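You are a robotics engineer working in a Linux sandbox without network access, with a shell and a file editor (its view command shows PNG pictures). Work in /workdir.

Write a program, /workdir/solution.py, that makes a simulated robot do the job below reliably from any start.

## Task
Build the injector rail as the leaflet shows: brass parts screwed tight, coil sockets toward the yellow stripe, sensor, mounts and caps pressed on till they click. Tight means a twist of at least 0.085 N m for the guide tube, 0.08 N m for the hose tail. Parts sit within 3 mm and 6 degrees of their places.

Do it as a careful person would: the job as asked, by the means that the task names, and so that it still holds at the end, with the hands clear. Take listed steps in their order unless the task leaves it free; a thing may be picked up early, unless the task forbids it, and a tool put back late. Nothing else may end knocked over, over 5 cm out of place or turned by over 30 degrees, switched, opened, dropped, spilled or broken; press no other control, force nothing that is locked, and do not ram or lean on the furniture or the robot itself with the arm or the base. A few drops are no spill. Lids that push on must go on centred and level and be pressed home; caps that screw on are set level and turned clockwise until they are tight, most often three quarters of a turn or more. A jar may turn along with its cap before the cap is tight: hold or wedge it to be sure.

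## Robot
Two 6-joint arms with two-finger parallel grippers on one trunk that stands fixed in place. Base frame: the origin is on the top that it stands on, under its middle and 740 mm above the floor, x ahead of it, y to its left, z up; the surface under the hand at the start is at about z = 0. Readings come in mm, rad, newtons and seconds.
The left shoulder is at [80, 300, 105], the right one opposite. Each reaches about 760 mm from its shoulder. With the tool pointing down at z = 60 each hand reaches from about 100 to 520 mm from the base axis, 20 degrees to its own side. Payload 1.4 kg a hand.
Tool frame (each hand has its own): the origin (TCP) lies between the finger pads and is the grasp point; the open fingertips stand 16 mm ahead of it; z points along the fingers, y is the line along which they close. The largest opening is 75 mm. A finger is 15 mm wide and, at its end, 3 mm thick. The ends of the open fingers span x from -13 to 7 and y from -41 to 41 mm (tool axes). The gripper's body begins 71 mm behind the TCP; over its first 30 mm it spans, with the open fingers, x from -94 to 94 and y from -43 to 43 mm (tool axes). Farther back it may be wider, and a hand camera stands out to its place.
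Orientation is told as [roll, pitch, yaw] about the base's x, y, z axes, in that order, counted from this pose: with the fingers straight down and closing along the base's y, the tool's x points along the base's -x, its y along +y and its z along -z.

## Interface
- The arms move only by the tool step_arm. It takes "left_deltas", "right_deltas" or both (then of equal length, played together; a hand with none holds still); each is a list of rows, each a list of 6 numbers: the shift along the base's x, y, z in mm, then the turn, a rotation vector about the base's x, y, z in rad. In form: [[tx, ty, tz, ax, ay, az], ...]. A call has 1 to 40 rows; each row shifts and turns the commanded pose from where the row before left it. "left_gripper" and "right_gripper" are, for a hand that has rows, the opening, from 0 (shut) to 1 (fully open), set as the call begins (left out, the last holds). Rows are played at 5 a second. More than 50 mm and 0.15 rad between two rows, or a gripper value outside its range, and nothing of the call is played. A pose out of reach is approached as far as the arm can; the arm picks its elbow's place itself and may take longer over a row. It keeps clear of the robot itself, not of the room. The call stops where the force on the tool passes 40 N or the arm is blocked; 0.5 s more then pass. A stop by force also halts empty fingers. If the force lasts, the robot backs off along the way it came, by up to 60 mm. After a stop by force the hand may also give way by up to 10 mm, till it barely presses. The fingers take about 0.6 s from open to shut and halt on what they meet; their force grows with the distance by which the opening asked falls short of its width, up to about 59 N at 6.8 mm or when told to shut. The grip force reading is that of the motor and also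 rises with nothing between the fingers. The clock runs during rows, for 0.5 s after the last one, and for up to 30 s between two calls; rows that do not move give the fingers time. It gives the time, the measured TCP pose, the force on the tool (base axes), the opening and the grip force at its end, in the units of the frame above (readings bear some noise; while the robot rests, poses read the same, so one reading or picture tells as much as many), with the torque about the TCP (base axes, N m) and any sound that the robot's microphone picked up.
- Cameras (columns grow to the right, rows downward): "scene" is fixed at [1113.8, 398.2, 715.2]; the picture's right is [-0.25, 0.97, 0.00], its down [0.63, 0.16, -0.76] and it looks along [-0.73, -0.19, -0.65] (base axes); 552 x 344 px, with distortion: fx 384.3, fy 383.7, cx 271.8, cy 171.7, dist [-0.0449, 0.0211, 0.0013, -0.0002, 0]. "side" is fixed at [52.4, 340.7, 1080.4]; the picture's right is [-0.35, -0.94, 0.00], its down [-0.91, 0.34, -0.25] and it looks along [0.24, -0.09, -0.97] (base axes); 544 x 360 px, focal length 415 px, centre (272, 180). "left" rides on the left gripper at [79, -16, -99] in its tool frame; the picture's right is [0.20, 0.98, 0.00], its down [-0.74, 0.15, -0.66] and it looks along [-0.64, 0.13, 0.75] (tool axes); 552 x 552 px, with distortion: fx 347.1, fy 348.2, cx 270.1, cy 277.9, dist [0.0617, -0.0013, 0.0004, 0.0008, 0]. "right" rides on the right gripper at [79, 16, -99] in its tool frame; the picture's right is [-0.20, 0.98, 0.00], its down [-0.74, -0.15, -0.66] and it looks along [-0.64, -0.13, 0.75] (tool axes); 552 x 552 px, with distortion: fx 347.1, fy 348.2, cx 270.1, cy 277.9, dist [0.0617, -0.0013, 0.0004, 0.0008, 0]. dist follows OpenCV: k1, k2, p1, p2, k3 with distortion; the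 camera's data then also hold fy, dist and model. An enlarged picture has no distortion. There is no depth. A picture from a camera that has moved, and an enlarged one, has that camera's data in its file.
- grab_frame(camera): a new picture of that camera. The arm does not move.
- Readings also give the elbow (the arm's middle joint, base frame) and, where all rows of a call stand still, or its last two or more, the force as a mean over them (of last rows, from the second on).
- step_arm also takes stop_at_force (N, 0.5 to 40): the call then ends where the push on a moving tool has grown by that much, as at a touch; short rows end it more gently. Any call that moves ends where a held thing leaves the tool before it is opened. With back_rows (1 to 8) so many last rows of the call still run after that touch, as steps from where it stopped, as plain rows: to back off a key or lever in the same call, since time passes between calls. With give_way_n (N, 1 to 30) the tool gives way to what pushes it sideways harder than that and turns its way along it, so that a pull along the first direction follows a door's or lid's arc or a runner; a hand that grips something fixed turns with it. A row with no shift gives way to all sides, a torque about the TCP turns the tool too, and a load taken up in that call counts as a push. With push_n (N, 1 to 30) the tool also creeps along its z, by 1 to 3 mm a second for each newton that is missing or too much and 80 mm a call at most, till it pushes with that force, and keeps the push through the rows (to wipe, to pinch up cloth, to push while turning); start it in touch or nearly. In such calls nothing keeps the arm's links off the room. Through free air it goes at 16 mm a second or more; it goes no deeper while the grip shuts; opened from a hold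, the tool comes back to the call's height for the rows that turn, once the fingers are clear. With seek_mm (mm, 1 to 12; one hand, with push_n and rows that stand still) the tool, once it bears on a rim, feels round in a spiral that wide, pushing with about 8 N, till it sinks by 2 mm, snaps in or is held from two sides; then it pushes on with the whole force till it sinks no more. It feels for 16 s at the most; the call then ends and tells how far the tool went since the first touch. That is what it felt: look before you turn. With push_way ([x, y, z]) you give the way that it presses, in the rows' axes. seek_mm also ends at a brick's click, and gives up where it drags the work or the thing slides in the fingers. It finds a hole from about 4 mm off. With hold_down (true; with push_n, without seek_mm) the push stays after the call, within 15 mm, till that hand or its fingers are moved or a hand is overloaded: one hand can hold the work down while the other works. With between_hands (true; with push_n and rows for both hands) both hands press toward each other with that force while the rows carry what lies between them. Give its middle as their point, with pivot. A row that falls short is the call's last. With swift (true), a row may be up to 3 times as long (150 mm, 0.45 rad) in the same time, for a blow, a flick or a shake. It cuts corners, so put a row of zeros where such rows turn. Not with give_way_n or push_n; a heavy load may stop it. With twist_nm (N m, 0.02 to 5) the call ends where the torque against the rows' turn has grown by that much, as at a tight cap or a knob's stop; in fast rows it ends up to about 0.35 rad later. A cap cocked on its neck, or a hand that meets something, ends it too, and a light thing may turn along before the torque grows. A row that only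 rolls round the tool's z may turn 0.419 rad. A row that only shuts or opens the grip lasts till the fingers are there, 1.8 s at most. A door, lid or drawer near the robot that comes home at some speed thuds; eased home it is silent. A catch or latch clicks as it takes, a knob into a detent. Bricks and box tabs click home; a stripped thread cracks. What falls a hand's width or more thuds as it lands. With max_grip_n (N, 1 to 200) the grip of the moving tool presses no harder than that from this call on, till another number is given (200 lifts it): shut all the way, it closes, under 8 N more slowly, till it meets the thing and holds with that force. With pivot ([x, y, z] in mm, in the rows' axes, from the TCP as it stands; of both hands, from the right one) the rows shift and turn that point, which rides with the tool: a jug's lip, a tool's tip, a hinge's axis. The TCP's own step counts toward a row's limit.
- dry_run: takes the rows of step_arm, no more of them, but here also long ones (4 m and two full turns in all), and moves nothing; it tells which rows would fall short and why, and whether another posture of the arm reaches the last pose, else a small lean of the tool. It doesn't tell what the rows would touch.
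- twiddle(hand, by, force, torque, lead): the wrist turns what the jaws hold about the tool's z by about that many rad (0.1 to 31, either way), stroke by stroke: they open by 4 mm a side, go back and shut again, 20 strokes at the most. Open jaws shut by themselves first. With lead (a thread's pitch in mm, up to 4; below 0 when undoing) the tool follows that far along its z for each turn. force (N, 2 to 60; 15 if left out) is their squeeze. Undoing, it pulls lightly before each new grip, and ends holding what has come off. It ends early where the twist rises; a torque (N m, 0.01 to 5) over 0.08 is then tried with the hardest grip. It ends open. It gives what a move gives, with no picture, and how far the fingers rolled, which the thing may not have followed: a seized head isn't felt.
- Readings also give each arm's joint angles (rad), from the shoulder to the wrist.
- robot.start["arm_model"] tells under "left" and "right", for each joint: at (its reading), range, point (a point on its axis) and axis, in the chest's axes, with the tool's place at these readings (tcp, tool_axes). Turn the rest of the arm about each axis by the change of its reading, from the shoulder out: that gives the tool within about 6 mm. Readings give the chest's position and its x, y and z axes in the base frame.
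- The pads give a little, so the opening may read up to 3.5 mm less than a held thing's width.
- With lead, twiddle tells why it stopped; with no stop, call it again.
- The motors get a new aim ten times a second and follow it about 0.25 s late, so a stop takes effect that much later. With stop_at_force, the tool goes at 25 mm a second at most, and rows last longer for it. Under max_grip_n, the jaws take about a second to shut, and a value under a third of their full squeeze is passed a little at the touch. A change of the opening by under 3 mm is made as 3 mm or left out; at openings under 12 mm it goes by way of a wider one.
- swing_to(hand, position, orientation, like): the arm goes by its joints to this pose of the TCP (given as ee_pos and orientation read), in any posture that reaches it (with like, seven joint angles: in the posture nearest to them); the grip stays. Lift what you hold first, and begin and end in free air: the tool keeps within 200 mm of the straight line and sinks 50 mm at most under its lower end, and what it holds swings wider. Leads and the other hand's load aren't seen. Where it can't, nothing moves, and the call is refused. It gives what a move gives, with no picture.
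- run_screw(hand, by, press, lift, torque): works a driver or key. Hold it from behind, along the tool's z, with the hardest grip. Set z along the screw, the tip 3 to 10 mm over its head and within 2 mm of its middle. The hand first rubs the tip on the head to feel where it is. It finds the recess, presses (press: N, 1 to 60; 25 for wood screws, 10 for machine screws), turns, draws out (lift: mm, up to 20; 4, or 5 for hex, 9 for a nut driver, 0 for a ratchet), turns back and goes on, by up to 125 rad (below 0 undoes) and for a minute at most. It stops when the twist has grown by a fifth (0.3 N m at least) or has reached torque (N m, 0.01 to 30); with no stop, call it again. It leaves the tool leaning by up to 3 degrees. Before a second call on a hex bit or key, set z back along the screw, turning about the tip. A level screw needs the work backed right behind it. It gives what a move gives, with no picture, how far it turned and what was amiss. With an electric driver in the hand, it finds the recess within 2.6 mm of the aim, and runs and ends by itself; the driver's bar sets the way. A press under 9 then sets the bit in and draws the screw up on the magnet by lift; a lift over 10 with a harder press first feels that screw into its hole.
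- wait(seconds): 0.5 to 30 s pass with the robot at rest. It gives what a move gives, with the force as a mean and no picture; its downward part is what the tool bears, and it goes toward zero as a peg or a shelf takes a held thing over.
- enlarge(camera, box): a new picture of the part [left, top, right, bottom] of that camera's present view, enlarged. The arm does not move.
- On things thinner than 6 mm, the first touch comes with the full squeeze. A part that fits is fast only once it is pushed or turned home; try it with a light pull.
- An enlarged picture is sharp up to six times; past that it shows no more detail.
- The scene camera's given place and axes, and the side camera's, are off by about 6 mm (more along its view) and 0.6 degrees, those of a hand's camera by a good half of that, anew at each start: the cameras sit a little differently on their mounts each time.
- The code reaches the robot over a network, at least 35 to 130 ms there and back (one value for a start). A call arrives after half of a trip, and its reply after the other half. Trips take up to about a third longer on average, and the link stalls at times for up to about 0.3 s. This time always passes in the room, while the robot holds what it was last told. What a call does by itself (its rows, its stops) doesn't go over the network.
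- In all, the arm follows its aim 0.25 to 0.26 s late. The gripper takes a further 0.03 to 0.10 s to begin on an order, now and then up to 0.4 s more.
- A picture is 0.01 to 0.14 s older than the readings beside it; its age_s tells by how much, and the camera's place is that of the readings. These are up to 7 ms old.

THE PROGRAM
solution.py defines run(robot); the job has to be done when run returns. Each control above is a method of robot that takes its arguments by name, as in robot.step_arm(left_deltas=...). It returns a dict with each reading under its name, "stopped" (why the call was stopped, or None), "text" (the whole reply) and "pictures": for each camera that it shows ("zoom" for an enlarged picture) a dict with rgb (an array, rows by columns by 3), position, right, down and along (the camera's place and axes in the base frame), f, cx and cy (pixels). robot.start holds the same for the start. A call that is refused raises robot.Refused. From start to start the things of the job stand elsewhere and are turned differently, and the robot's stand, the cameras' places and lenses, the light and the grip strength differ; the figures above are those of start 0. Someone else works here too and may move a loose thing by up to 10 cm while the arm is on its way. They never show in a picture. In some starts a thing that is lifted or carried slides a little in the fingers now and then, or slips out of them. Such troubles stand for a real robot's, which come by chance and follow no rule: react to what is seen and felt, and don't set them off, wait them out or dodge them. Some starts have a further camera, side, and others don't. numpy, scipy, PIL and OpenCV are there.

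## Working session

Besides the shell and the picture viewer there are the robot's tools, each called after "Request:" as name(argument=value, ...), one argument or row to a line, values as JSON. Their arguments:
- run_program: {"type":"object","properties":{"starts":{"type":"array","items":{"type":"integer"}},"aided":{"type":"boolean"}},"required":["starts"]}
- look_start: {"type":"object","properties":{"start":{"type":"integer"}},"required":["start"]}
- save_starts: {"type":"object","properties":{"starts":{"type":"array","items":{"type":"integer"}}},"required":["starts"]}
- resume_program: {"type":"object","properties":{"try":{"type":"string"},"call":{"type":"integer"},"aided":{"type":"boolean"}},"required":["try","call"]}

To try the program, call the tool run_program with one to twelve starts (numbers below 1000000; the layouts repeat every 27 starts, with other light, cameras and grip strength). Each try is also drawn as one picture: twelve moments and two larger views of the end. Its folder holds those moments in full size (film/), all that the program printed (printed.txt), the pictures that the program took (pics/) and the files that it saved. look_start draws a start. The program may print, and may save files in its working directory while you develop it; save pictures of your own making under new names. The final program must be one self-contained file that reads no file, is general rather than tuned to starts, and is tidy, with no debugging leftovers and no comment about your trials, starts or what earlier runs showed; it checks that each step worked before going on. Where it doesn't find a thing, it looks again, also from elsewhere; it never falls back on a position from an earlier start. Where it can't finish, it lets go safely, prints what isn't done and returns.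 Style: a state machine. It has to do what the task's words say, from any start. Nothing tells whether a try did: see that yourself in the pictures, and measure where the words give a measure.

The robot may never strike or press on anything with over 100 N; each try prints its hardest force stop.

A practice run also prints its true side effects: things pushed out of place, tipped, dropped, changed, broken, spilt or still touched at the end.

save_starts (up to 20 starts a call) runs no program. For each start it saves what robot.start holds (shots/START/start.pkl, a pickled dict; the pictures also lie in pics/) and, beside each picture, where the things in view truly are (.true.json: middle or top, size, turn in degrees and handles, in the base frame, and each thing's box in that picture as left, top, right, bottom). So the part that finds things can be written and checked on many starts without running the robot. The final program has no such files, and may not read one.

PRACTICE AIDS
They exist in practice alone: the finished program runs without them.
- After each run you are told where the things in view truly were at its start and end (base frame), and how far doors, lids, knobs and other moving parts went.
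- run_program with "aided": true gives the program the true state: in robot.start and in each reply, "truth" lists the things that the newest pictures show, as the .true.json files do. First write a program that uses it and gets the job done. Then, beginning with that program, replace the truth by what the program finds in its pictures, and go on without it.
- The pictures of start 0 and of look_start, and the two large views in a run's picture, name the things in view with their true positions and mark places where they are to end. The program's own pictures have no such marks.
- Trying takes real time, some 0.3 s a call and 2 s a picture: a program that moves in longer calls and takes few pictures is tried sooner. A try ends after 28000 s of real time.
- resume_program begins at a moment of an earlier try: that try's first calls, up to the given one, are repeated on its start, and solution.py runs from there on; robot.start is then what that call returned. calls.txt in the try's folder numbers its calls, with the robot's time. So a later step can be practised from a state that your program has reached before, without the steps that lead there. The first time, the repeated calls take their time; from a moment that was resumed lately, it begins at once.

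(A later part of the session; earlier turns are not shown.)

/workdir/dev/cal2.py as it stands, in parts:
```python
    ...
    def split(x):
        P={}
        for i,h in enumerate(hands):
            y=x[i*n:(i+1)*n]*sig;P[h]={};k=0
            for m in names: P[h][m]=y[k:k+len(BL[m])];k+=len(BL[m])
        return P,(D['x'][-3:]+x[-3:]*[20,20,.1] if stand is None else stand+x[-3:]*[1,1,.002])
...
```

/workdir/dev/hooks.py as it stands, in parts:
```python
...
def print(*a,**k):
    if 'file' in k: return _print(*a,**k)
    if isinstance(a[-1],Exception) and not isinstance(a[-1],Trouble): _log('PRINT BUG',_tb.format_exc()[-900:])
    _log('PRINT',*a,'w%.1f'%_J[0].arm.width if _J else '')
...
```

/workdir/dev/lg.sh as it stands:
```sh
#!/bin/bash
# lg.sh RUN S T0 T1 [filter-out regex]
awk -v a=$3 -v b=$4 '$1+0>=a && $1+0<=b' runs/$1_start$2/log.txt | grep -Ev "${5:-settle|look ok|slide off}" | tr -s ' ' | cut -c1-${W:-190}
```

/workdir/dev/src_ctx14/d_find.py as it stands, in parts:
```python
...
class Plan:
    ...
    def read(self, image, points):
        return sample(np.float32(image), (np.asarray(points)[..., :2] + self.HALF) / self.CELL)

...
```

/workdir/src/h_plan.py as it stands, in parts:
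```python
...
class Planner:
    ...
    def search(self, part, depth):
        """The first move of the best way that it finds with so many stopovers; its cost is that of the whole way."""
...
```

```bash
cd /workdir; cp -r src dev/src_ctx15a; grep -n -i "stopped\|PRINT" runs/045_start300/log.txt | cut -c1-330; n=$(grep -n -i "stopped" runs/045_start300/log.txt | head -1 | cut -d: -f1); sed -n "$((n-16)),$((n+8))p" runs/045_start300/log.txt | cut -c1-200
```

```text
30:  86.8 PRINT T a pose is out of reach w0.0
121: 252.2 PRINT T a pose is out of reach w0.0
157: 297.2 PRINT T a pose is out of reach w0.0
210: 365.9   #204 step_arm {} F [ 0.   0.5 -0.8] M [ 3. -9. -3.] w 0.0 tcp [688.9 -63.   12.8] | stops so far: 1, the hardest at 40 N stopped in row 3 (right hand): the force on the tool passed its limit at 40 N (the readings are from after the stop); the commanded pose is now the measured one
211: 365.9 PRINT T the arm was stopped: stopped in row 3 (right hand): the force on the tool passed its limit at 40 N (the readings are from after the stop); the commanded pose is now the measured one w0.0
268: 477.7 PRINT T the plunger is not held as it should be w0.0
293: 516.5 PRINT T the plunger is not held as it should be w0.0
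311: 545.1 PRINT T the plunger is not held as it should be w0.0
 345.6   settle 1.7
 345.6   displacement [4.6 7.9 4.4] 0.83 [24.1 78.9 22.  20.  -1.8 79.8]
 348.2   slide off [ -0.3   0.1 -10.8]
 348.2   settle 11.0
 348.2   displacement [4.2 8.5 6.5] 0.78 [24.4 82.6 18.3 18.  -2.  79.8]
 350.1   slide off [ 0.4 -0.1  4.8]
 350.8   settle 3.4
 350.8   displacement [3.7 6.9 4.4] 0.84 [24.6 79.2 24.3 13.8 -2.4 79.9]
 351.9   slide off [ 0.8 -0.6  6.7]
 353.4   settle 2.9
 353.4   displacement [3.6 7.  5.3] 0.83 [24.6 79.7 23.7 13.7 -2.4 79.9]
 354.3   settle 1.0
 354.3   displacement [4.  7.3 5.4] 0.84 [24.7 79.7 23.1 14.1 -2.4 79.9]
 358.6   #201 step_arm {'push_n': 2} F [-10.5  -5.7   2.6] M [3. 4. 1.] w 0.0 tcp [759.  -34.9   7.9] | 
 363.4   before rise tip [  13.5 -264.6   16.9] F [4.5 2.2 0.8] tcp [685.8 -58.5   5.5]
 364.8   slide off [ -2.   -0.1 -38.4]
 365.9   #204 step_arm {} F [ 0.   0.5 -0.8] M [ 3. -9. -3.] w 0.0 tcp [688.9 -63.   12.8] | stops so far: 1, the hardest at 40 N stopped in row 3 (right hand): the force on the tool passed its limit 
 365.9 PRINT T the arm was stopped: stopped in row 3 (right hand): the force on the tool passed its limit at 40 N (the readings are from after the stop); the commanded pose is now the measured one w0.
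 365.9 PUT_BACK #204 
 365.9 BACK_OFF #204 
 370.0   slide off [ 0.9  3.6 -4.2]
 370.0 FIND #205 plunger -63
 374.9   look no rail
 382.5   look ok sup 0.91 len 84 sur 2.4
 382.5   loose plunger lying [  11.4 -262.     6. ] sup 0.75 lying d[ 1.6 -0.  -0.5] z-0.5 dyaw -6
```

```bash
cd /workdir && for s in 219 273; do grep "nudge [lr]\|displacement\|PRINT\|before rise\|loose plunger .*sup 0.[5-9]\|SEARCH\|COMB\|PICK" runs/045_start$s/log.txt | cut -c1-125 | awk '{k=$2} k=="displacement"{d=$0;next} {if(d)print substr(d,1,50); d=""; print}' | sed 's/loose plunger//; s/   */ /g; s/ sup.*//; s/ F \[.*//; s/tip\[[^]]*\]//' | head -62; echo; done
```

```text
 77.9 upright [ 32.3 -342.6 12.9]
 77.9 nudge right  ax[ 5.7 -7. -4.2] way[-44.9 66.2 0. ] lack 0 r 755
 144.8 upright [ 32.3 -346.4 11.8]
 144.8 nudge right  ax[ 4.2 -8.4 -3.3] way[-18. 35.7 0. ] lack 15 r 774
 165.1 displacement [ 8.8 16.4 11.5] 0.78 [25.1 
 172.0 before rise tip [ 30.5 -309.9 19.2]
 186.6 upright [ 15.9 -310.7 11.4]
 186.6 nudge right  ax[ 4.7 -7.5 -4.7] way[-18.4 35.5 0. ] lack 15 r 750
 186.6 nudge right  ax[ 1.4 -8.1 -5.7] way[-10.4 59.1 0. ] lack 0 r 713
 207.5 displacement [2.2 1.8 4.6] 0.79 [ 21.4 
 215.4 before rise tip [ 21.7 -252.5 13.4]
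 229.7 lying [ 31.2 -320.9 6.9]
 229.7 nudge right  ax[ 4.2 -7.8 -4.6] way[-13.5 37.6 0. ] lack 18 r 754
 239.6 PICK #131 
 261.2 lying [ 25.8 -326.5 6.2]
 261.2 nudge right  ax[ 4.4 -7.7 -4.7] way[-13.6 37.6 0. ] lack 18 r 754
 261.2 nudge left  ax[ 1.1 -6.8 -7.2] way[40. 69.3 0. ] lack 0 r 614
 296.5 displacement None 0.14 [-30. 51. 60. 
 300.4 lying [ 27.9 -326.3 4.9]
 300.4 nudge right  ax[ 4.4 -7.7 -4.7] way[-13.6 37.6 0. ] lack 21 r 756
 320.2 displacement [ 7. 16.3 7.1] 0.80 [24.4 
 327.1 before rise tip [ 30.3 -300.9 11.9]
 341.7 lying [ 18.8 -280.3 6. ]
 341.7 nudge right  ax[ 2.1 -7.9 -5.7] way[-13.9 78.8 0. ] lack 0 r 709
 357.9 displacement [4.8 6.7 2.4] 0.70 [ 20. 6
 367.0 before rise tip [ 15.9 -225.8 11.4]
 380.3 lying [ 12.8 -202.4 6. ]
 389.3 lying [ 9.3 -210.1 3.5]
 389.3 PICK #208 
 396.1 PRINT T the plunger is not held as it should be w0.0
 405.6 SEARCH #221 
 420.4 SEARCH #233 
 420.4 COMB #233 
 453.0 SEARCH #240 
 556.1 SEARCH #284 
 556.1 COMB #284 
 580.4 SEARCH #293 
 673.1 lying [ 65.2 -238.8 6. ]
 681.3 lying [ 64.7 -239.7 5.7]
 681.3 nudge right  ax[ 3.3 -7.2 -6. ] way[-30.6 25.7 0. ] lack 0 r 701
 713.2 displacement [2.1 9.1 1.3] 0.65 [ 25.1 6
 720.1 before rise tip [ 63.4 -237.4 7.2]
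 736.2 lying [ 52.6 -216.2 6. ]
 759.9 lying [ 51.2 -218.5 6. ]
 781.1 lying [ 52. -220.6 6. ]
 799.7 lying [ 49.9 -216.9 6. ]
 818.1 lying [ 53. -219. 6.]
 833.9 lying [ 37.1 -216.8 5.9]
 855.2 lying [ 54.4 -219.5 6. ]
 869.7 lying [ 50.9 -218.2 6. ]
 892.8 lying [ 53.8 -220.7 6. ]
 911.7 lying [ 53.1 -219.5 6. ]
 928.4 lying [ 53.9 -219. 6. ]
 928.4 nudge right  ax[ 5.4 -5.4 -6.4] way[-30.6 25.7 0. ] lack 0 r 675
 957.7 displacement [2.9 5.8 1.1] 0.70 [ 19.5 6
 964.5 before rise tip [ 43.3 -212.3 9.2]
 978.6 lying [ 32.7 -195.5 6. ]
 994.1 lying [ 36.1 -199.5 4.2]
 994.1 nudge right  ax[ 5.9 -4.9 -6.4] way[-30.6 25.7 0. ] lack 0 r 648
1022.8 displacement [ 4.3 4.2 -0.6] 0.72 [ 17.9
1029.8 before rise tip [ 30.5 -197.2 6.1]
1044.3 lying [ 19.2 -184.1 6. ]

 82.6 upright [ 29.8 -340.2 12.9]
 82.6 nudge right  ax[ 5.1 -7.5 -4.2] way[-44.6 66.4 0. ] lack 0 r 752
 147.3 upright [ 28.7 -343.9 11.9]
 147.3 nudge left  ax[-0.8 -9.4 -3.3] way[ 3.2 39.9 0. ] lack 24 r 785
 166.9 displacement [-4.7 -2.4 0.8] 0.90 [-24.4
 166.9 PRINT T a pose is out of reach w0.0
 166.9 before rise tip [ 36.1 -348.6 55.5]
 170.4 upright [ 32.8 -347.5 11.6]
 170.4 nudge left  ax[-5.1 -7.9 -3.3] way[21.8 33.5 0. ] lack 24 r 785
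 186.3 displacement [ 2.7 -2.9 3.6] 0.76 [-25.5
 186.3 PRINT T a pose is out of reach w0.0
 186.3 before rise tip [ 25.9 -345.9 63.8]
 189.7 upright [ 27.6 -345.8 10.9]
 189.7 nudge left  ax[-4.9 -8.1 -3.2] way[19.3 56.8 0. ] lack 27 r 786
 205.5 displacement [-1.1 -1.5 3.9] 0.76 [-25.5
 205.5 PRINT T a pose is out of reach w0.0
 205.5 before rise tip [ 29.2 -346. 62.2]
 208.4 upright [ 29.7 -348.3 10.5]
 208.4 nudge left  ax[-1.1 -9.4 -3.3] way[ 8.2 39.2 0. ] lack 27 r 787
 221.9 displacement [-0.3 0.3 2.1] 0.90 [-24.2
 221.9 PRINT T a pose is out of reach w0.0
 221.9 before rise tip [ 32.5 -345.9 52.9]
 227.5 upright [ 29.6 -348.8 10.6]
 227.5 nudge left  ax[-0.8 -9.4 -3.3] way[ 3.4 39.9 0. ] lack 24 r 784
 239.1 displacement [ 2.1 -4.2 2.3] 0.90 [-24.2
 239.1 PRINT T a pose is out of reach w0.0
 239.1 before rise tip [ 37.9 -348.8 52. ]
 242.7 upright [ 29.2 -346.2 10.2]
 242.7 nudge left  ax[-4.1 -8.5 -3.3] way[17.5 36. 0. ] lack 24 r 785
 255.9 displacement [ 0.7 -2.6 3.6] 0.87 [-27.3
 259.1 upright [ 28.1 -346.5 9.9]
 259.1 PRINT T no way to take the plunger w0.0
 279.6 upright [ 30.1 -339.7 12.9]
 279.6 nudge right  ax[ 1.1 -9.2 -3.7] way[-13.3 37.7 0. ] lack 12 r 772
 279.6 nudge right  ax[ 1.4 -8.1 -5.7] way[-10.4 59.1 0. ] lack 0 r 714
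 305.2 displacement [8. 4.8 4.8] 0.86 [ 21.3 
 313.2 before rise tip [ 22.2 -251.1 13.1]
 322.6 upright [ 32.3 -343.8 12.9]
 322.6 nudge right  ax[ 1.6 -9.2 -3.7] way[-13.3 58.5 0. ] lack 12 r 773
 332.4 PICK #178 
 355.6 upright [ 34.8 -343.8 11.9]
 355.6 nudge right  ax[ 1.2 -9.2 -3.7] way[-34.7 93.8 0. ] lack 12 r 772
 378.6 displacement [-1.6 7.7 6. ] 0.88 [ 21.9
 388.7 before rise tip [ 1.9 -256.2 14.9]
 402.6 lying [ 32.1 -324.1 6. ]
 402.6 nudge right  ax[ 4.9 -7.4 -4.6] way[-13.7 37.6 0. ] lack 18 r 755
 402.6 nudge left  ax[-3.2 -5.6 -7.7] way[40. 69.3 0. ] lack 0 r 624
 445.0 PICK #228 
 468.1 lying [ 30.7 -325.5 5.6]
 468.1 nudge right  ax[ 4.7 -7.5 -4.7] way[-18.3 35.6 0. ] lack 21 r 757
 488.9 displacement [ 6.9 14.5 6.3] 0.84 [24.3 
 495.8 before rise tip [ 30.9 -302.1 11.1]
 509.4 lying [ 19.7 -279.1 6. ]
 509.4 nudge right  ax[ 2.1 -7.9 -5.7] way[-13.9 78.8 0. ] lack 0 r 709
 523.0 displacement [1. 2.5 0.2] 0.77 [ 19.6 6
 531.9 before rise tip [ 10.3 -229.3 10.6]
 547.8 lying [ 6.1 -208.3 6. ]
 556.1 lying [ 7.5 -211.1 4. ]
 556.1 PICK #290 
 589.5 upright [-140. 180. 12.9]
 589.5 PICK #307 
```

```bash
cd /workdir && W=170 dev/lg.sh 045 219 380 397 "settle|look"; echo; W=170 dev/lg.sh 045 219 736 782 "settle|look" | head -24; echo;  W=170 dev/lg.sh 045 300 455 600 "settle|look|FIND|PUT_BACK|BACK_OFF|None|PLAN|APPROACH"
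```

```text
 380.3 loose plunger lying [ 12.8 -202.4 6. ] sup 0.83 lying d[-3.4 -7.7 -2.5] z-2.5 dyaw 9
 380.3 PLAN #206 
 380.3 plan plunger lying [ 9.3 -210.1 3.5] score 0.83 right cost 35.8 tilt -52 open 34 -> ('upright', array([-140. , 180. , 12.9]))
 380.3 APPROACH #206 
 389.3 loose plunger lying [ 9.3 -210.1 3.5] sup 0.66 lying d[2.8 6. 4.3] z1.8 dyaw 0
 389.3 PICK #208 
 396.1 PRINT T the plunger is not held as it should be w0.0
 396.1 PUT_BACK #215 
 396.1 BACK_OFF #215 

 736.2 loose plunger lying [ 52.6 -216.2 6. ] sup 0.69 lying d[ 2.5 -2.6 -0.7] z-0.7 dyaw -6
 736.2 PLAN #370 
 736.2 plan plunger lying [ 55.2 -218.8 5.3] score 0.69 left cost 34.0 tilt -42 open 37 -> ('upright', array([ 60. , 320. , 12.9]))
 736.2 APPROACH #370 
 750.9 loose plunger lying [ 55.2 -218.8 5.3] sup 0.32 None
 755.5 FIND #377 plunger -63
 759.9 loose plunger lying [ 51.2 -218.5 6. ] sup 0.86 lying d[ 2.7 -4.1 -0.8] z-0.8 dyaw -8
 759.9 PLAN #380 
 759.9 plan plunger lying [ 54. -222.6 5.2] score 0.86 None
 759.9 plan plunger lying [ 54. -222.6 5.2] score 0.86 left daring cost 44.1 tilt -42 open 37 -> ('upright', array([ 80. , 320. , 12.9]))
 759.9 APPROACH #380 
 768.6 loose plunger lying [ 54. -222.6 5.2] sup 0.37 None
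 773.5 FIND #386 plunger -63
 781.1 loose plunger lying [ 52. -220.6 6. ] sup 0.77 lying d[ 2.2 -1.3 -0.6] z-0.6 dyaw 7
 781.1 PLAN #389 
 781.1 plan plunger lying [ 54.2 -221.9 5.4] score 0.77 left cost 51.0 tilt -42 open 37 -> ('upright', array([ 60. , 320. , 12.9]))
 781.1 APPROACH #389 

 465.5 loose plunger lying [ 18.4 -192.2 6. ] sup 0.62 lying d[-0.5 -1.1 -0.1] z-0.1 dyaw 3
 465.5 plan plunger lying [ 17.9 -193.2 5.9] score 0.62 right cost 25.5 tilt -46 open 30 -> ('upright', array([-140. , 180. , 12.9]))
 471.4 loose plunger lying [ 17.9 -193.2 5.9] sup 0.57 lying d[3.5 3.9 1.3] z1.2 dyaw 0
 471.4 PICK #248 
 472.8 slide off [-2.9 -0.6 -4.2]
 477.7 PRINT T the plunger is not held as it should be w0.0
 479.1 slide off [ 2.3 -0.5 5.1]
 494.2 loose plunger upright [ -56.9 -175.6 12.9] NOTHING THERE
 499.2 loose plunger lying [ 9.6 -192.4 6. ] sup 0.92 lying d[10.9 -3. -2.5] z-2.5 dyaw -13
 499.2 plan plunger lying [ 20.5 -195.5 3.5] score 0.92 right cost 33.2 tilt -46 open 30 -> ('upright', array([-140. , 180. , 12.9]))
 509.0 loose plunger lying [ 20.5 -195.5 3.5] sup 0.53 lying d[1.3 3.4 3.6] z1.1 dyaw 3
 509.0 PICK #270 
 510.4 slide off [-3.8 -2.9 -2.7]
 513.2 slide off [-0.2 -0.3 4.1]
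 514.0 slide off [ 0.4 -0.9 4.6]
 514.7 slide off [ 1.1 -0.6 3.9]
 516.5 PRINT T the plunger is not held as it should be w0.0
 524.2 loose plunger lying [ 22.8 -199.9 6. ] sup 0.63 lying d[ 1.4 -1.9 -1.9] z-1.9 dyaw -6
 524.2 plan plunger lying [ 24.2 -201.8 4.1] score 0.63 left cost 32.2 tilt -46 open 30 -> ('upright', array([-160. , 60. , 12.9]))
 524.2 plan plunger lying [ 24.2 -201.8 4.1] score 0.63 left cost 34.8 tilt -46 open 30 -> ('upright', array([ 80. , 320. , 12.9]))
 539.3 loose plunger lying [ 24.2 -201.8 4.1] sup 0.57 lying d[-0.1 2.8 0.8] z-1.1 dyaw -0
 539.3 PICK #290 
 540.5 slide off [ 3.4 -0.5 -3.3]
 545.1 PRINT T the plunger is not held as it should be w0.0
 554.2 loose plunger lying [ 13.5 -215.2 6. ] sup 0.70 lying d[ 0.2 -2.3 -1.8] z-1.8 dyaw -4
 554.2 REACH_BEHIND #302 
 554.2 nudge left tip[-23.6 -19.8 3. ] ax[-2. -7.7 -6. ] way[30.6 25.7 0. ] lack 0 r 672
 568.6 DRAW_NEARER #303 
 569.3 displacement [ 2.1 -0.8 -0.8] 0.73 [-29.5 60. 52. 13.9 4.9 80.3]
 570.2 displacement [ 2.1 -1.2 -0.9] 0.69 [-29.3 60.1 51.9 13.9 4.7 80.2]
 574.5 #308 step_arm {'push_n': 2} F [-0.8 0.5 2.3] M [2. 2. 3.] w 0.0 tcp [651.3 -66.2 20.1] | stops so far: 1, the hardest at 40 N
 577.1 before rise tip [ 13. -219.5 4. ] F [11.2 -6.6 -1.6] tcp [632.2 -39.4 21.1]
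 578.4 slide off [ 4.9 7.8 -23.5]
 590.2 loose plunger lying [ 38.5 -193.5 6. ] sup 0.64 lying d[-0.5 -1.2 0.1] z0.1 dyaw -5
 590.2 plan plunger lying [ 38. -194.7 6.1] score 0.64 left cost 36.5 tilt -46 open 34 -> ('upright', array([ 80. , 320. , 12.9]))
 597.7 loose plunger lying [ 38. -194.7 6.1] sup 0.55 lying d[-0.3 0.4 0.5] z0.6 dyaw 0
 597.7 PICK #320 
 598.9 slide off [ 0.4 1.7 -7.3]
```

```bash
cd /workdir && python - <<'E'
import glob,re
n=0;big=0
for f in sorted(glob.glob('runs/0[34]*/log.txt')):
    L=open(f).read().split('\n')
    for i,l in enumerate(L):
        m=re.search(r'slide off \[(.*)\]',l)
        if m:
            v=[float(x) for x in m.group(1).split()]
            if v[2]<-17:
                big+=1
                if f>'runs/038': print(f[5:18],'|'.join(re.sub(' +',' ',x)[:75] for x in L[i-1:i+3]))
print(big)
E
sed -n 200,206p runs/045_start300/calls.txt;sed -n 307,312p runs/045_start300/calls.txt; ls runs/045_start300/film
```

```text
038_start111/  492.4 before rise tip [ 73.5 -306.5 9.3] F [ 5.7 -3.3 1.3] tcp [722.9 9.6 | 494.1 slide off [ 3.2 6.3 -27.4]| 495.7 slide off [ 2.4 -0.6 -4. ]| 496.5 settle 2.4
038_start111/  546.8 before rise tip [ 16.9 -234.5 12.7] F [5.6 1.1 1. ] tcp [656.5 -48. | 548.2 slide off [ -2.3 5.9 -22.6]| 549.7 settle 2.5| 549.7 FIND #293 plunger 63
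038_start111/  581.9 before rise tip [ 30.3 -278.6 10.7] F [ 8.4 2.9 -0.4] tcp [700.9 -44| 583.4 slide off [ -4.7 6.3 -27.2]| 585.1 settle 1.8| 585.1 FIND #316 plunger 63
038_start111/  617.4 before rise tip [ 16.2 -275.7 4.9] F [4.6 1. 1.9] tcp [695. -55.3 -1| 618.8 slide off [ -3.8 7.5 -23.7]| 620.2 settle 2.8| 620.2 FIND #331 plunger 63
038_start111/  662.1 before rise tip [ 88.1 -251.5 5. ] F [ 4.9 -2.6 1.6] tcp [675.3 39.4| 663.5 slide off [ 8.8 7. -26.5]| 665.2 slide off [ 4.2 -0.6 -1.6]| 666.0 slide off [ 2.8 -1.5 4. ]
038_start111/  691.0 before rise tip [ 105.9 -235.1 3.3] F [ 6.4 -3. 0.5] tcp [659.8 51.7| 692.4 slide off [ 3.5 7.6 -18.6]| 693.8 slide off [ 1.9 1.3 -3.8]| 694.7 slide off [ 0.9 1.3 -4.1]
038_start111/  722.8 before rise tip [ 94.5 -252.2 3.9] F [ 4.6 -1.7 0.3] tcp [679. 46.4 | 724.2 slide off [ 2.1 8.9 -24.5]| 725.7 settle 0.6| 725.7 FIND #375 plunger 63
038_start111/  763.0 before rise tip [ 95.7 -263.5 9. ] F [ 6.3 -2.5 1.2] tcp [685.3 41. | 764.5 slide off [ 2.5 8.7 -24.4]| 765.9 settle 3.5| 765.9 FIND #393 plunger 63
038_start111/ 2208.5 before rise tip [-260.7 -268.9 1. ] F [10. -0.2 -2.2] tcp [ 655.7 -3|2209.9 slide off [ -2.8 10.8 -24.3]|2211.6 slide off [-2.6 2.4 -3.6]|2212.4 settle 2.8
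038_start111/ 2250.2 before rise tip [-244.4 -273.1 0.6] F [ 5.5 -0.4 -0.3] tcp [ 664.5 -|2251.6 slide off [ -0.2 7.9 -19.7]|2253.1 slide off [ 0.9 0.5 -4. ]|2253.1 settle 4.3
038_start111/ 2284.1 before rise tip [-263. -264.1 0.9] F [ 5.1 -0.3 -0.7] tcp [ 650.6 -3|2285.6 slide off [ -2. 9.5 -20.8]|2287.0 settle 3.9|2287.0 FIND #1236 sensor -104
038_start111/ 2329.0 before rise tip [-234.9 -287.8 1. ] F [ 8.6 -0.5 -2.7] tcp [ 680.4 -|2330.4 slide off [ -1. 8.1 -18.2]|2331.7 slide off [ 0.8 1.7 -4.7]|2332.5 settle 1.7
038_start111/ 2362.3 before rise tip [-259.6 -255.8 0.5] F [ 4.4 0.3 -0.9] tcp [ 645.1 -3|2363.8 slide off [ 0.1 9.6 -21.4]|2365.2 slide off [-1.4 1.3 -4.3]|2366.0 settle 1.7
038_start111/ 2517.9 LET_GO #1362 |2521.3 slide off [ -4. 7.2 -40.9]|2523.4 slide off [ 1.7 3.8 -7.5]|2524.4 settle 0.9
038_start112/ 1662.2 before rise tip [201.4 254.1 27.1] F [2.8 1.1 1.4] tcp [505.3 674.8 |1663.8 slide off [ -4.7 -5.5 -22.3]|1665.4 slide off [-1.2 -2.4 -5.8]|1666.2 settle 2.4
038_start112/ 1700.5 before rise tip [156.2 213.9 8. ] F [3.6 2.2 3.5] tcp [464.8 623.3 1|1702.1 slide off [-10.1 -10.1 -22.5]|1703.7 slide off [-2.2 -1.3 -5.5]|1704.5 settle 1.5
038_start117/ 1556.6 settle 1.1|1559.9 slide off [ -2.9 -3.3 -17.9]|1559.9 held ['0.61', '0.64'] w28.5 was p[14.5 -0. 20.3] ax[-43.8 0. -37. ] |1559.9 amend cost 0.0 tilt 49 -> ('upright', array([-120. , 200. , 13.5]))
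039_start121/  838.5 before rise tip [190.6 328.2 22.9] F [ 4.8 3.5 -0.8] tcp [487.6 768.| 839.9 slide off [ -3.1 -4.3 -21.9]| 841.3 settle 2.1| 841.3 FIND #449 guide tube 63
039_start127/  816.3 settle 0.7| 818.6 slide off [ -2.7 -2.6 -17.5]| 818.6 held ['0.97', '0.97'] w16.0 was p[-23.4 -0. 30. ] ax[ 43.5 0. -37.3]| 818.6 amend cost 2.6 tilt -50 -> ('upright', array([-80., 240., 24.]))
039_start129/  199.0 settle 7.6| 202.0 slide off [ -0.7 3.8 -18.9]| 203.1 settle 2.8| 203.1 PLAN #152 
039_start131/  818.7 before rise tip [177.8 350.7 13. ] F [3.4 3.1 0.3] tcp [569. 648.3 2| 820.1 slide off [ -2.9 -4.8 -17.1]| 821.2 slide off [-1.5 -1.1 -5.6]| 822.0 settle 1.2
040_start138/  455.1 before rise tip [ 66.1 -305.9 8.1] F [ 5.8 -3.3 1. ] tcp [721.2 4.3 | 456.6 slide off [ 3. 7.1 -23.7]| 457.9 settle 4.1| 457.9 FIND #241 plunger 63
040_start138/  509.9 before rise tip [ 24.4 -225.1 14.3] F [4.3 1.2 0.3] tcp [647.8 -42.6| 511.3 slide off [ -2.6 5.2 -21.7]| 512.7 slide off [ 0.1 2.6 -3.4]| 513.5 settle 0.7
040_start138/  587.4 before rise tip [ 26.8 -294.3 12.2] F [ 7.7 -3.6 0.2] tcp [707.5 -29| 589.0 slide off [ 2.4 6.9 -26. ]| 590.6 slide off [ 0.3 1.7 -5.1]| 591.5 settle 1.3
040_start138/  658.8 before rise tip [ 6.4 -304. 6.4] F [3.3 1.1 0.1] tcp [724.1 -68.6 0.| 660.2 slide off [ -3.5 6. -27.2]| 661.8 settle 1.5| 661.8 FIND #326 plunger 63
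040_start138/  765.5 before rise tip [ 9.7 -265.6 2.2] F [ 8.5 2.6 -0.6] tcp [686.6 -60.1| 767.0 slide off [ -1.7 5.7 -19.8]| 768.4 settle 3.5| 768.4 FIND #367 plunger 63
040_start138/ 4452.9 before rise tip [-266.1 -261.2 0.9] F [ 9.1 -0.3 -2.6] tcp [ 646.2 -|4454.3 slide off [ -2.3 8.8 -20.3]|4455.7 settle 3.5|4455.7 FIND #1862 sensor -104
040_start138/ 4531.2 before rise tip [-270.9 -226.9 0.8] F [4.9 1.4 0.3] tcp [ 611.2 -328|4532.6 slide off [ 1. 12.2 -21.6]|4534.0 slide off [-1.7 1.2 -4.4]|4534.8 settle 0.7
040_start139/ 1615.1 before rise tip [226.9 291.7 23.5] F [3.4 2.6 1.3] tcp [527.4 708.1 |1616.5 slide off [ -6.1 -4.5 -27.4]|1618.1 settle 3.2|1618.1 FIND #929 coil 21
040_start139/ 1721.5 before rise tip [172.6 243.3 16.9] F [3.1 2.8 2.2] tcp [479.6 652.9 |1723.1 slide off [ -8.7 -9.3 -23.9]|1724.8 slide off [-2.1 -0.2 -3.8]|1725.5 settle 1.8
040_start140/ 1469.0 before rise tip [182.5 376.7 21.7] F [ 4.1 4.9 -0.2] tcp [463.9 806.|1470.4 slide off [ -5.9 -5.9 -29.9]|1472.0 slide off [-1.5 -1.2 -4.6]|1472.8 settle 1.3
041_start144/ 1554.1 settle 1.1|1556.5 slide off [ -3. -3.7 -18.7]|1556.5 held ['0.29', '0.62'] w28.4 was p[15.8 -0. 21.2] ax[-44. 0. -36.7] n|1556.5 amend cost 0.0 tilt 48 -> ('upright', array([-120. , 200. , 13.5]))
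041_start148/  862.4 before rise tip [189.5 329.8 23.4] F [ 5.9 5.3 -0.7] tcp [485.9 769.| 864.0 slide off [ -3. -3.7 -17.3]| 865.3 slide off [ 0.1 -2. -5.6]| 866.1 settle 1.6
041_start165/  397.8 before rise tip [ 18. -244. 12.3] F [11.9 3.2 -0.7] tcp [665.8 -49.1| 399.2 slide off [ -3.1 6.5 -23. ]| 400.5 settle 1.2| 400.5 FIND #238 plunger 63
041_start165/  866.8 before rise tip [ 13.8 -216.2 5.8] F [3.5 0.1 0.7] tcp [639.1 -58.5 | 868.2 slide off [ -3.4 7.8 -19.8]| 869.5 slide off [-0.1 1.7 -4.8]| 870.3 settle 1.0
041_start192/  244.6 before rise tip [ 47.9 -301.3 20. ] F [5.5 1.6 0.3] tcp [727.7 -29.9| 246.0 slide off [ -3.2 4.7 -22.5]| 247.4 slide off [ 1.9 1. -5.4]| 248.2 settle 1.6
041_start192/  388.9 before rise tip [ 74. -305.3 5.9] F [ 4.1 -4. 1.2] tcp [721.7 11.8 2| 390.3 slide off [ 2.4 5.3 -26.7]| 391.9 settle 1.6| 391.9 FIND #241 plunger 63
041_start192/  424.2 before rise tip [ 68.7 -306.2 6.3] F [ 5.5 -2.9 0.6] tcp [721.9 6.3 | 425.6 slide off [ 2.6 6.5 -23.6]| 427.0 settle 3.5| 427.0 FIND #257 plunger 63
041_start192/  451.8 before rise tip [ 67.4 -301.3 6.1] F [ 3.2 -2.4 0.7] tcp [716.9 5.5 | 453.2 slide off [ -0.7 7.2 -28.4]| 454.8 settle 2.8| 454.8 FIND #271 plunger 63
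041_start192/  624.5 before rise tip [ 71.7 -300.1 6.7] F [ 4. -2.7 0.9] tcp [715.9 8.8 2| 626.1 slide off [ 1.9 5. -23.7]| 627.5 slide off [-0.8 1.4 -4.3]| 628.5 settle 2.1
041_start192/  678.1 before rise tip [ 132.8 -256.8 3.1] F [ 4.4 -2.4 0.7] tcp [680.3 73.| 679.5 slide off [ 1.5 7.5 -20.9]| 680.9 settle 3.3| 680.9 FIND #382 plunger 63
041_start192/  710.9 before rise tip [ 143.8 -230.9 1.5] F [ 4. -1. -0.5] tcp [656.4 85.7| 712.3 slide off [ 1.4 6.6 -18.5]| 713.5 settle 2.5| 713.5 FIND #398 plunger 63
041_start192/  740.5 before rise tip [ 144.6 -240.4 5.1] F [ 9.1 -3.2 -3.2] tcp [665.2 85| 741.9 slide off [ 2.4 6.7 -22.7]| 743.3 slide off [ 1.8 2.8 -7.5]| 744.1 settle 1.4
041_start192/  770.8 before rise tip [ 140.6 -245.5 1.4] F [ 5.8 -2.4 -1.6] tcp [670.6 82| 772.2 slide off [ 2. 7.7 -20.6]| 773.5 slide off [ 1.8 2.7 -6.1]| 774.3 settle 2.9
041_start192/  808.3 before rise tip [ 150.9 -229.3 7. ] F [ 2.4 -1.5 0.2] tcp [654.9 91.| 809.7 slide off [ 1. 6.2 -21.9]| 811.1 settle 3.9| 811.1 FIND #449 plunger 63
041_start192/  840.0 before rise tip [ 116.3 -298.4 0.6] F [ 4.2 -1.5 0. ] tcp [723.7 61.| 841.4 slide off [ 0.9 6.7 -22.7]| 842.8 settle 2.7| 842.8 FIND #466 plunger 63
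041_start192/ 1032.2 before rise tip [ 79.8 -302.7 10.8] F [ 4.9 -1.9 2.6] tcp [720.6 15.|1033.6 slide off [ 2.5 8.4 -35.3]|1035.4 settle 4.1|1035.4 FIND #584 plunger 63
041_start192/ 1081.4 before rise tip [ 121.2 -308.6 2.5] F [ 7. -2.3 0.2] tcp [734.3 64.8|1082.8 slide off [ 1. 6.5 -23.7]|1084.2 slide off [ 1. 0.9 -4.4]|1085.0 settle 1.9
041_start192/ 1118.7 before rise tip [ 120.5 -216.3 1.1] F [ 5.5 -2.1 0.7] tcp [640.3 64.|1120.0 slide off [ 2.3 9. -20.5]|1121.4 settle 3.7|1121.4 FIND #630 plunger 63
042_start219/  233.1 before rise tip [ 13.5 -214.4 14.2] F [ 8.8 3. -1.1] tcp [635.9 -49.| 234.4 slide off [ -2.1 6.6 -19.6]| 235.8 settle 3.8| 235.8 FIND #122 plunger -63
042_start246/  265.2 before rise tip [ 21.6 -230.9 13.3] F [3.4 0.1 0.4] tcp [653.3 -43.7| 266.6 slide off [ -0.9 5.9 -17.9]| 267.9 slide off [ 1.8 1.5 -3.7]| 268.7 settle 3.6
042_start300/  213.1 before rise tip [ 22.3 -251.6 15.4] F [ 8.5 2.3 -1. ] tcp [673.9 -44| 214.5 slide off [ -1.7 5.8 -21.6]| 215.8 slide off [-0.2 0.9 -3.9]| 215.8 settle 4.2
042_start300/  261.7 before rise tip [ 20.6 -234.1 6.2] F [11.4 3.3 0.1] tcp [656.9 -47.2| 263.5 slide off [ -6.4 7.2 -23.7]| 264.8 slide off [-1. 2.5 -4.8]| 265.6 settle 1.1
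043_start165/  215.3 before rise tip [ 20. -231.2 16. ] F [4.2 1.6 0.3] tcp [653.2 -45.5 | 216.7 slide off [ -3. 5.2 -19.9]| 218.0 slide off [ 0.9 1.6 -4.4]| 218.8 settle 3.2
043_start165/  315.1 before rise tip [ 17.2 -201.5 5.4] F [4.2 2.4 2. ] tcp [623.3 -47.9 | 316.4 slide off [ -3.3 5.6 -19.3]| 317.6 settle 3.2| 317.6 FIND #139 plunger -63
043_start165/  370.9 before rise tip [ -3.9 -186. 10.4] F [ 4.8 -2.5 1.8] tcp [599.6 -46.| 372.5 slide off [ 4.2 8.6 -20.2]| 373.9 settle 4.0| 373.9 FIND #158 plunger -63
043_start165/  472.3 before rise tip [ 35.3 -301.9 12.9] F [6. 1.7 1. ] tcp [725.5 -42.5 | 473.6 slide off [ -3.5 8.1 -32.2]| 475.4 settle 1.6| 475.4 FIND #201 plunger -63
043_start165/  513.4 before rise tip [ 30.1 -263. 10.6] F [5.4 1.1 0.5] tcp [685.2 -43.8 | 514.8 slide off [ -2.2 4.2 -20.7]| 516.1 settle 1.8| 516.1 FIND #220 plunger -63
043_start165/  558.0 before rise tip [ 22.4 -236.9 5. ] F [6.1 2.6 0.4] tcp [660.1 -45.4 | 559.3 slide off [ -2.8 8.4 -25. ]| 560.9 settle 3.0| 560.9 FIND #242 plunger -63
043_start165/  623.0 before rise tip [ 21.4 -175.2 9.7] F [11.4 -4.5 0.1] tcp [594.9 -16.| 624.4 slide off [ 4.4 7.4 -23. ]| 625.7 settle 2.3| 625.7 FIND #255 plunger -63
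043_start192/  206.7 before rise tip [ 23. -250.9 13. ] F [6.9 1.6 0.6] tcp [673.1 -43.3 | 208.1 slide off [ -3. 6.1 -26.1]| 209.7 settle 2.8| 209.7 FIND #112 plunger -63
043_start192/  267.6 before rise tip [ 16.9 -232.8 5.2] F [3.4 1.8 2.1] tcp [655. -50.3 2| 269.2 slide off [ -5.5 10.4 -28.2]| 270.8 settle 2.0| 270.8 FIND #135 plunger -63
043_start192/  556.1 before rise tip [ 67.3 -164.6 9.6] F [ 2.7 -2.8 2.3] tcp [584.9 23.7| 557.7 slide off [ 3.6 10.5 -25.4]| 559.5 slide off [ 5.2 1.2 -4.2]| 560.3 settle 3.6
043_start192/  591.8 before rise tip [ 41.1 -279.1 12.5] F [ 4.5 1.3 -0.8] tcp [705. -34.| 593.3 slide off [ -5. 4.7 -24.3]| 594.7 slide off [ 2. 2.4 -3. ]| 595.5 settle 2.8
043_start192/  636.1 before rise tip [ 43.8 -251.6 8.2] F [4.1 0.2 0.6] tcp [676.1 -28.4 | 637.5 slide off [ -1.6 5. -21.2]| 638.9 settle 3.1| 638.9 FIND #286 plunger -63
043_start192/  684.1 before rise tip [ 46.7 -227.5 5.6] F [ 6.2 -4. 1.6] tcp [644.7 -14.4| 685.5 slide off [ 3.2 6.6 -22.4]| 687.1 settle 2.7| 687.1 FIND #299 plunger -63
043_start219/  165.2 before rise tip [ 22.3 -250.8 13.7] F [4. 0.7 1.7] tcp [673. -44.4 9| 166.6 slide off [ -2.1 4.5 -18.9]| 167.7 slide off [-0.2 1.4 -3.9]| 167.7 settle 4.2
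043_start219/  218.4 before rise tip [ 38.2 -306.7 18.6] F [4.2 1.7 0.1] tcp [732.4 -42.1| 219.7 slide off [ -1.2 5.2 -21.9]| 221.1 slide off [ 1. -0.5 -4.6]| 221.9 settle 2.0
043_start246/  178.5 before rise tip [ 16.4 -216.9 13. ] F [3.2 0.7 0.2] tcp [638.7 -47. | 179.9 slide off [ -3.5 9.3 -27. ]| 181.5 slide off [ 0.6 3.2 -4.3]| 182.3 settle 1.2
043_start246/  270.5 before rise tip [ 11.1 -193.1 3.9] F [ 3.3 -2.7 1.3] tcp [608.2 -38.| 271.9 slide off [ 3.4 7.7 -22.1]| 273.3 settle 2.2| 273.3 FIND #129 plunger -63
043_start246/  368.4 before rise tip [ 34.3 -299.3 13. ] F [12. 5.1 -1.9] tcp [722.8 -43.| 369.7 slide off [ -3.1 5.2 -29.1]| 371.3 settle 2.9| 371.3 FIND #169 plunger -63
043_start246/  407.1 before rise tip [ 26.1 -276.5 5.7] F [6. 2.1 0.6] tcp [698.6 -43.6 -| 408.5 slide off [ -4.8 7.4 -28.9]| 410.1 settle 2.9| 410.1 FIND #190 plunger -63
045_start192/  257.4 before rise tip [ 15.1 -233.2 13.9] F [2.6 1.7 0.3] tcp [654.4 -49.3| 258.8 slide off [ -0.4 5.4 -19.2]| 260.0 settle 3.4| 260.0 FIND #141 plunger -63
045_start192/  358.1 before rise tip [ 34.6 -299.3 11.8] F [13.9 4.3 -2.4] tcp [723.5 -42| 359.5 slide off [ -4. 5.5 -26.7]| 361.1 slide off [ 1.3 1. -6.4]| 361.9 settle 1.9
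045_start192/  403.2 before rise tip [ 31.6 -251.7 6. ] F [11.3 5.3 -2. ] tcp [673.9 -40.| 404.6 slide off [ -3.1 6.1 -20.3]| 406.0 settle 3.7| 406.0 FIND #227 plunger -63
045_start192/  442.5 before rise tip [ 39.2 -227.8 5.8] F [8.9 3. 1.2] tcp [653. -27.2 4.| 443.9 slide off [ -5.5 9.2 -24.5]| 445.5 settle 3.1| 445.5 FIND #244 plunger -63
045_start219/  172.0 before rise tip [ 30.5 -309.9 19.2] F [ 8.8 3.5 -0.7] tcp [733.7 -46| 173.3 slide off [ -1.4 4.1 -19.3]| 174.5 slide off [ 1. 1.8 -4.7]| 175.2 settle 1.8
045_start219/  215.4 before rise tip [ 21.7 -252.5 13.4] F [ 9.8 2.9 -1.6] tcp [674.4 -44| 216.7 slide off [ -1.9 6.2 -22.5]| 218.1 settle 1.1| 218.1 FIND #124 plunger -63
045_start219/  327.1 before rise tip [ 30.3 -300.9 11.9] F [ 8.4 3.5 -0.3] tcp [724.2 -45| 328.4 slide off [ -2.5 4.5 -25.3]| 329.8 slide off [ 0.3 1.5 -4.8]| 330.6 settle 2.3
045_start219/  367.0 before rise tip [ 15.9 -225.8 11.4] F [ 9.2 4.3 -0.9] tcp [647.8 -47| 368.3 slide off [ -1.9 6. -18.5]| 369.5 slide off [ 1.2 1.3 -4.1]| 370.2 settle 0.4
045_start219/  720.1 before rise tip [ 63.4 -237.4 7.2] F [7. 4.2 1.2] tcp [665.5 -3.9 5.| 721.6 slide off [ -5.3 7.5 -24. ]| 723.0 slide off [-1.9 1.8 -4.2]| 724.0 settle 3.2
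045_start219/  964.5 before rise tip [ 43.3 -212.3 9.2] F [4.8 1.4 0.8] tcp [640. -23.8 1| 966.1 slide off [ -2.5 6.3 -17.8]| 967.4 slide off [-1. 0.8 -4.2]| 968.1 settle 2.6
045_start219/ 1029.8 before rise tip [ 30.5 -197.2 6.1] F [4.9 1.8 1.8] tcp [624. -35. 7.|1031.4 slide off [ -3.9 7.3 -22.2]|1032.8 settle 2.8|1032.8 FIND #498 plunger -63
045_start273/  313.2 before rise tip [ 22.2 -251.1 13.1] F [ 9.7 3.5 -1.2] tcp [674.1 -44| 314.6 slide off [ -1.5 6.3 -21.9]| 315.9 slide off [-0. 1.4 -4. ]| 315.9 settle 4.3
045_start273/  495.8 before rise tip [ 30.9 -302.1 11.1] F [13. 5.5 -1.7] tcp [726.9 -45.| 497.2 slide off [ -3.9 5.7 -27.4]| 498.8 settle 2.5| 498.8 FIND #264 plunger -63
045_start273/  531.9 before rise tip [ 10.3 -229.3 10.6] F [ 8.3 1.5 -0.6] tcp [651.5 -52| 533.3 slide off [ -1.9 5.7 -19.2]| 534.5 slide off [-2.1 1.2 -5. ]| 535.3 settle 1.5
045_start300/  220.2 before rise tip [ 8.4 -262.6 13.5] F [3.1 0.6 1. ] tcp [683. -59.5 7| 221.6 slide off [ -3. 5.7 -20.8]| 222.9 settle 3.8| 222.9 FIND #125 plunger -63
045_start300/  363.4 before rise tip [ 13.5 -264.6 16.9] F [4.5 2.2 0.8] tcp [685.8 -58.5| 364.8 slide off [ -2. -0.1 -38.4]| 365.9 #204 step_arm {} F [ 0. 0.5 -0.8] M [ 3. -9. -3.] w 0.0 tcp [688.9 -| 365.9 PRINT T the arm was stopped: stopped in row 3 (right hand): the forc
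045_start300/  413.2 before rise tip [ 1.7 -222.3 1.9] F [ 4.9 1.3 -0.6] tcp [642.6 -62. | 414.6 slide off [ -1.6 7.3 -18.3]| 415.7 slide off [ 0.1 1.9 -3.7]| 415.7 settle 4.3
045_start300/  577.1 before rise tip [ 13. -219.5 4. ] F [11.2 -6.6 -1.6] tcp [632.2 -39.| 578.4 slide off [ 4.9 7.8 -23.5]| 579.8 settle 2.2| 579.8 FIND #311 plunger -63
157
200 354.4 s enlarge
201 358.6 s step_arm
202 363.4 s step_arm
203 364.8 s step_arm
204 365.9 s step_arm
205 370.0 s step_arm
206 374.9 s step_arm
307 570.3 s enlarge
308 574.5 s step_arm
309 577.1 s step_arm
310 578.4 s step_arm
311 579.8 s step_arm
312 587.1 s step_arm
00_0s.png
01_23s.png
02_50s.png
03_84s.png
04_111s.png
05_146s.png
06_186s.png
07_250s.png
08_318s.png
09_403s.png
10_518s.png
11_631s.png
```

```bash
cd /workdir && wc -l src/*.py && ls dev && grep -n "def stretched" -A32 src/*.py
```

```text
   183 src/a_geo.py
   100 src/b_models.py
    81 src/b_parts.py
   232 src/c_vision.py
   192 src/d_calib.py
   321 src/d_find.py
   181 src/e_room.py
   170 src/f_arm.py
   178 src/g_bench.py
   378 src/h_plan.py
   163 src/i_eyes.py
   579 src/j_job.py
  2758 total
D.py
L.py
audit.py
benches.pkl
cal007.pkl
cal1.py
cal2.py
cal3.py
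cal4.py
clicks.py
coilset.py
det1.py
det2.py
dims.py
dims2.py
dims3.py
dims4.py
dr.py
drop.py
dry1.py
dry2.py
dry3.py
dry4.py
dryrows.pkl
ed.py
err2.pkl
err2.py
err3.py
errdata.pkl
errfit.py
errmodel.py
exp_cal.py
exp_cal2.py
exp_env.py
exp_fric.py
exp_press.py
exp_straight.py
exp_survey.py
far.py
far1.py
far2.py
far3.py
far4.py
far5.py
far6.py
hold1.py
hold2.py
hold3.py
hooks.py
ins.py
inv.py
kin0.py
layouts.pkl
leaf.py
leaf2.py
leaf3.py
leaf4.py
leafmove.py
leafov.py
lean1.py
lg.sh
maps
maps1.py
missed.py
mkbench.py
mock.py
mock2.py
near1.py
near2.py
nudge.py
plan1.py
plan2.py
plan3.py
plan4.py
plot_fric.py
railfit.py
railfit2.pkl
rec1.py
rec2.py
rej.py
rej2.py
rej3.py
res1.py
res2.py
resume.py
resume.txt
rp.py
seeks.py
sh.py
short.py
sol_A.py
sol_B.py
sol_C.py
src_A
src_C
src_ctx10
src_ctx11
src_ctx12
src_ctx13
src_ctx14
src_ctx15a
src_ctx5
src_ctx7
src_ctx8a
st3.py
st4.py
standerr.py
stats.py
stats2.py
stiff.py
tight.py
top.py
vis0.py
x1.py
x2.py
x3.py
x4.py
x5.py
x6.py
src/h_plan.py:52:def stretched(arm, T, height):
src/h_plan.py-53-    """A pose with the tips at some height, or where that is out of reach, a flatter one that gets as near as it can."""
src/h_plan.py-54-    tip = apply(T, TIP)
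src/h_plan.py-55-    out = (tip - arm.shoulder) * [1, 1, 0] / norm((tip - arm.shoulder)[:2])
src/h_plan.py-56-    for short, tilt in itertools.product(range(22), range(9)):
src/h_plan.py-57-        R = turn(np.cross(out, UP) * tilt * DEG) @ T[:3, :3]
src/h_plan.py-58-        flatter = pose(R, tip - out * short - R @ TIP)
src/h_plan.py-59-        if arm.solve(flatter, 0.02) is not None and clearance(flatter, 0) > tip[2] - height - 1:
src/h_plan.py-60-            return flatter
src/h_plan.py-61-    raise Trouble("a pose is out of reach")
src/h_plan.py-62-
src/h_plan.py-63-
src/h_plan.py-64-class Grasp:
src/h_plan.py-65-    """A way to take a part. tool: the tool's pose in the part's place; held: the part's pose in the tool's frame."""
src/h_plan.py-66-
src/h_plan.py-67-    def __init__(self, kind, rest, tool, width, cost):
src/h_plan.py-68-        self.tool, self.width, self.cost = tool, width, cost
src/h_plan.py-69-        self.held = centred(kind, inv(tool) @ rest)
src/h_plan.py-70-
src/h_plan.py-71-
src/h_plan.py-72-def plain_grasp(kind, stance, cost, R, height, skew=0.0):
src/h_plan.py-73-    """The pads on the part's axis, or as near to it as the table lets them."""
src/h_plan.py-74-    rest = kind.stances[stance]
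src/h_plan.py-75-    aside = 6 * across_socket(kind, inv(pose(R)) @ rest)
src/h_plan.py-76-    T = pose(R, apply(rest, (aside, 0, height))) @ shift(z=-PAD)
src/h_plan.py-77-    width = 2 * (kind.radius + aside) / math.cos(skew) + 16 * abs(math.tan(skew))
src/h_plan.py-78-    lift = max(0.0, TIP_CLEARANCE - apply(T, TIP_CORNERS * [1, width / 2 + 7, 1])[:, 2].min()) / -R[2, 2]
src/h_plan.py-79-    grasp = Grasp(kind, rest, T @ shift(z=-lift), width, cost)
src/h_plan.py-80-    return grasp if lift < 11 and misfit(kind, grasp.held) < 1 and not on_nut(kind, grasp.held) else None
src/h_plan.py-81-
src/h_plan.py-82-
src/h_plan.py-83-def grasps_for(kind, stance):
src/h_plan.py-84-    """The usual ways to take a part in some stance, the best first. A positive tilt brings the camera down."""
```

```bash
cd /workdir && grep -n "def nudge" -A70 src/j_job.py
```

```text
(no output)
```

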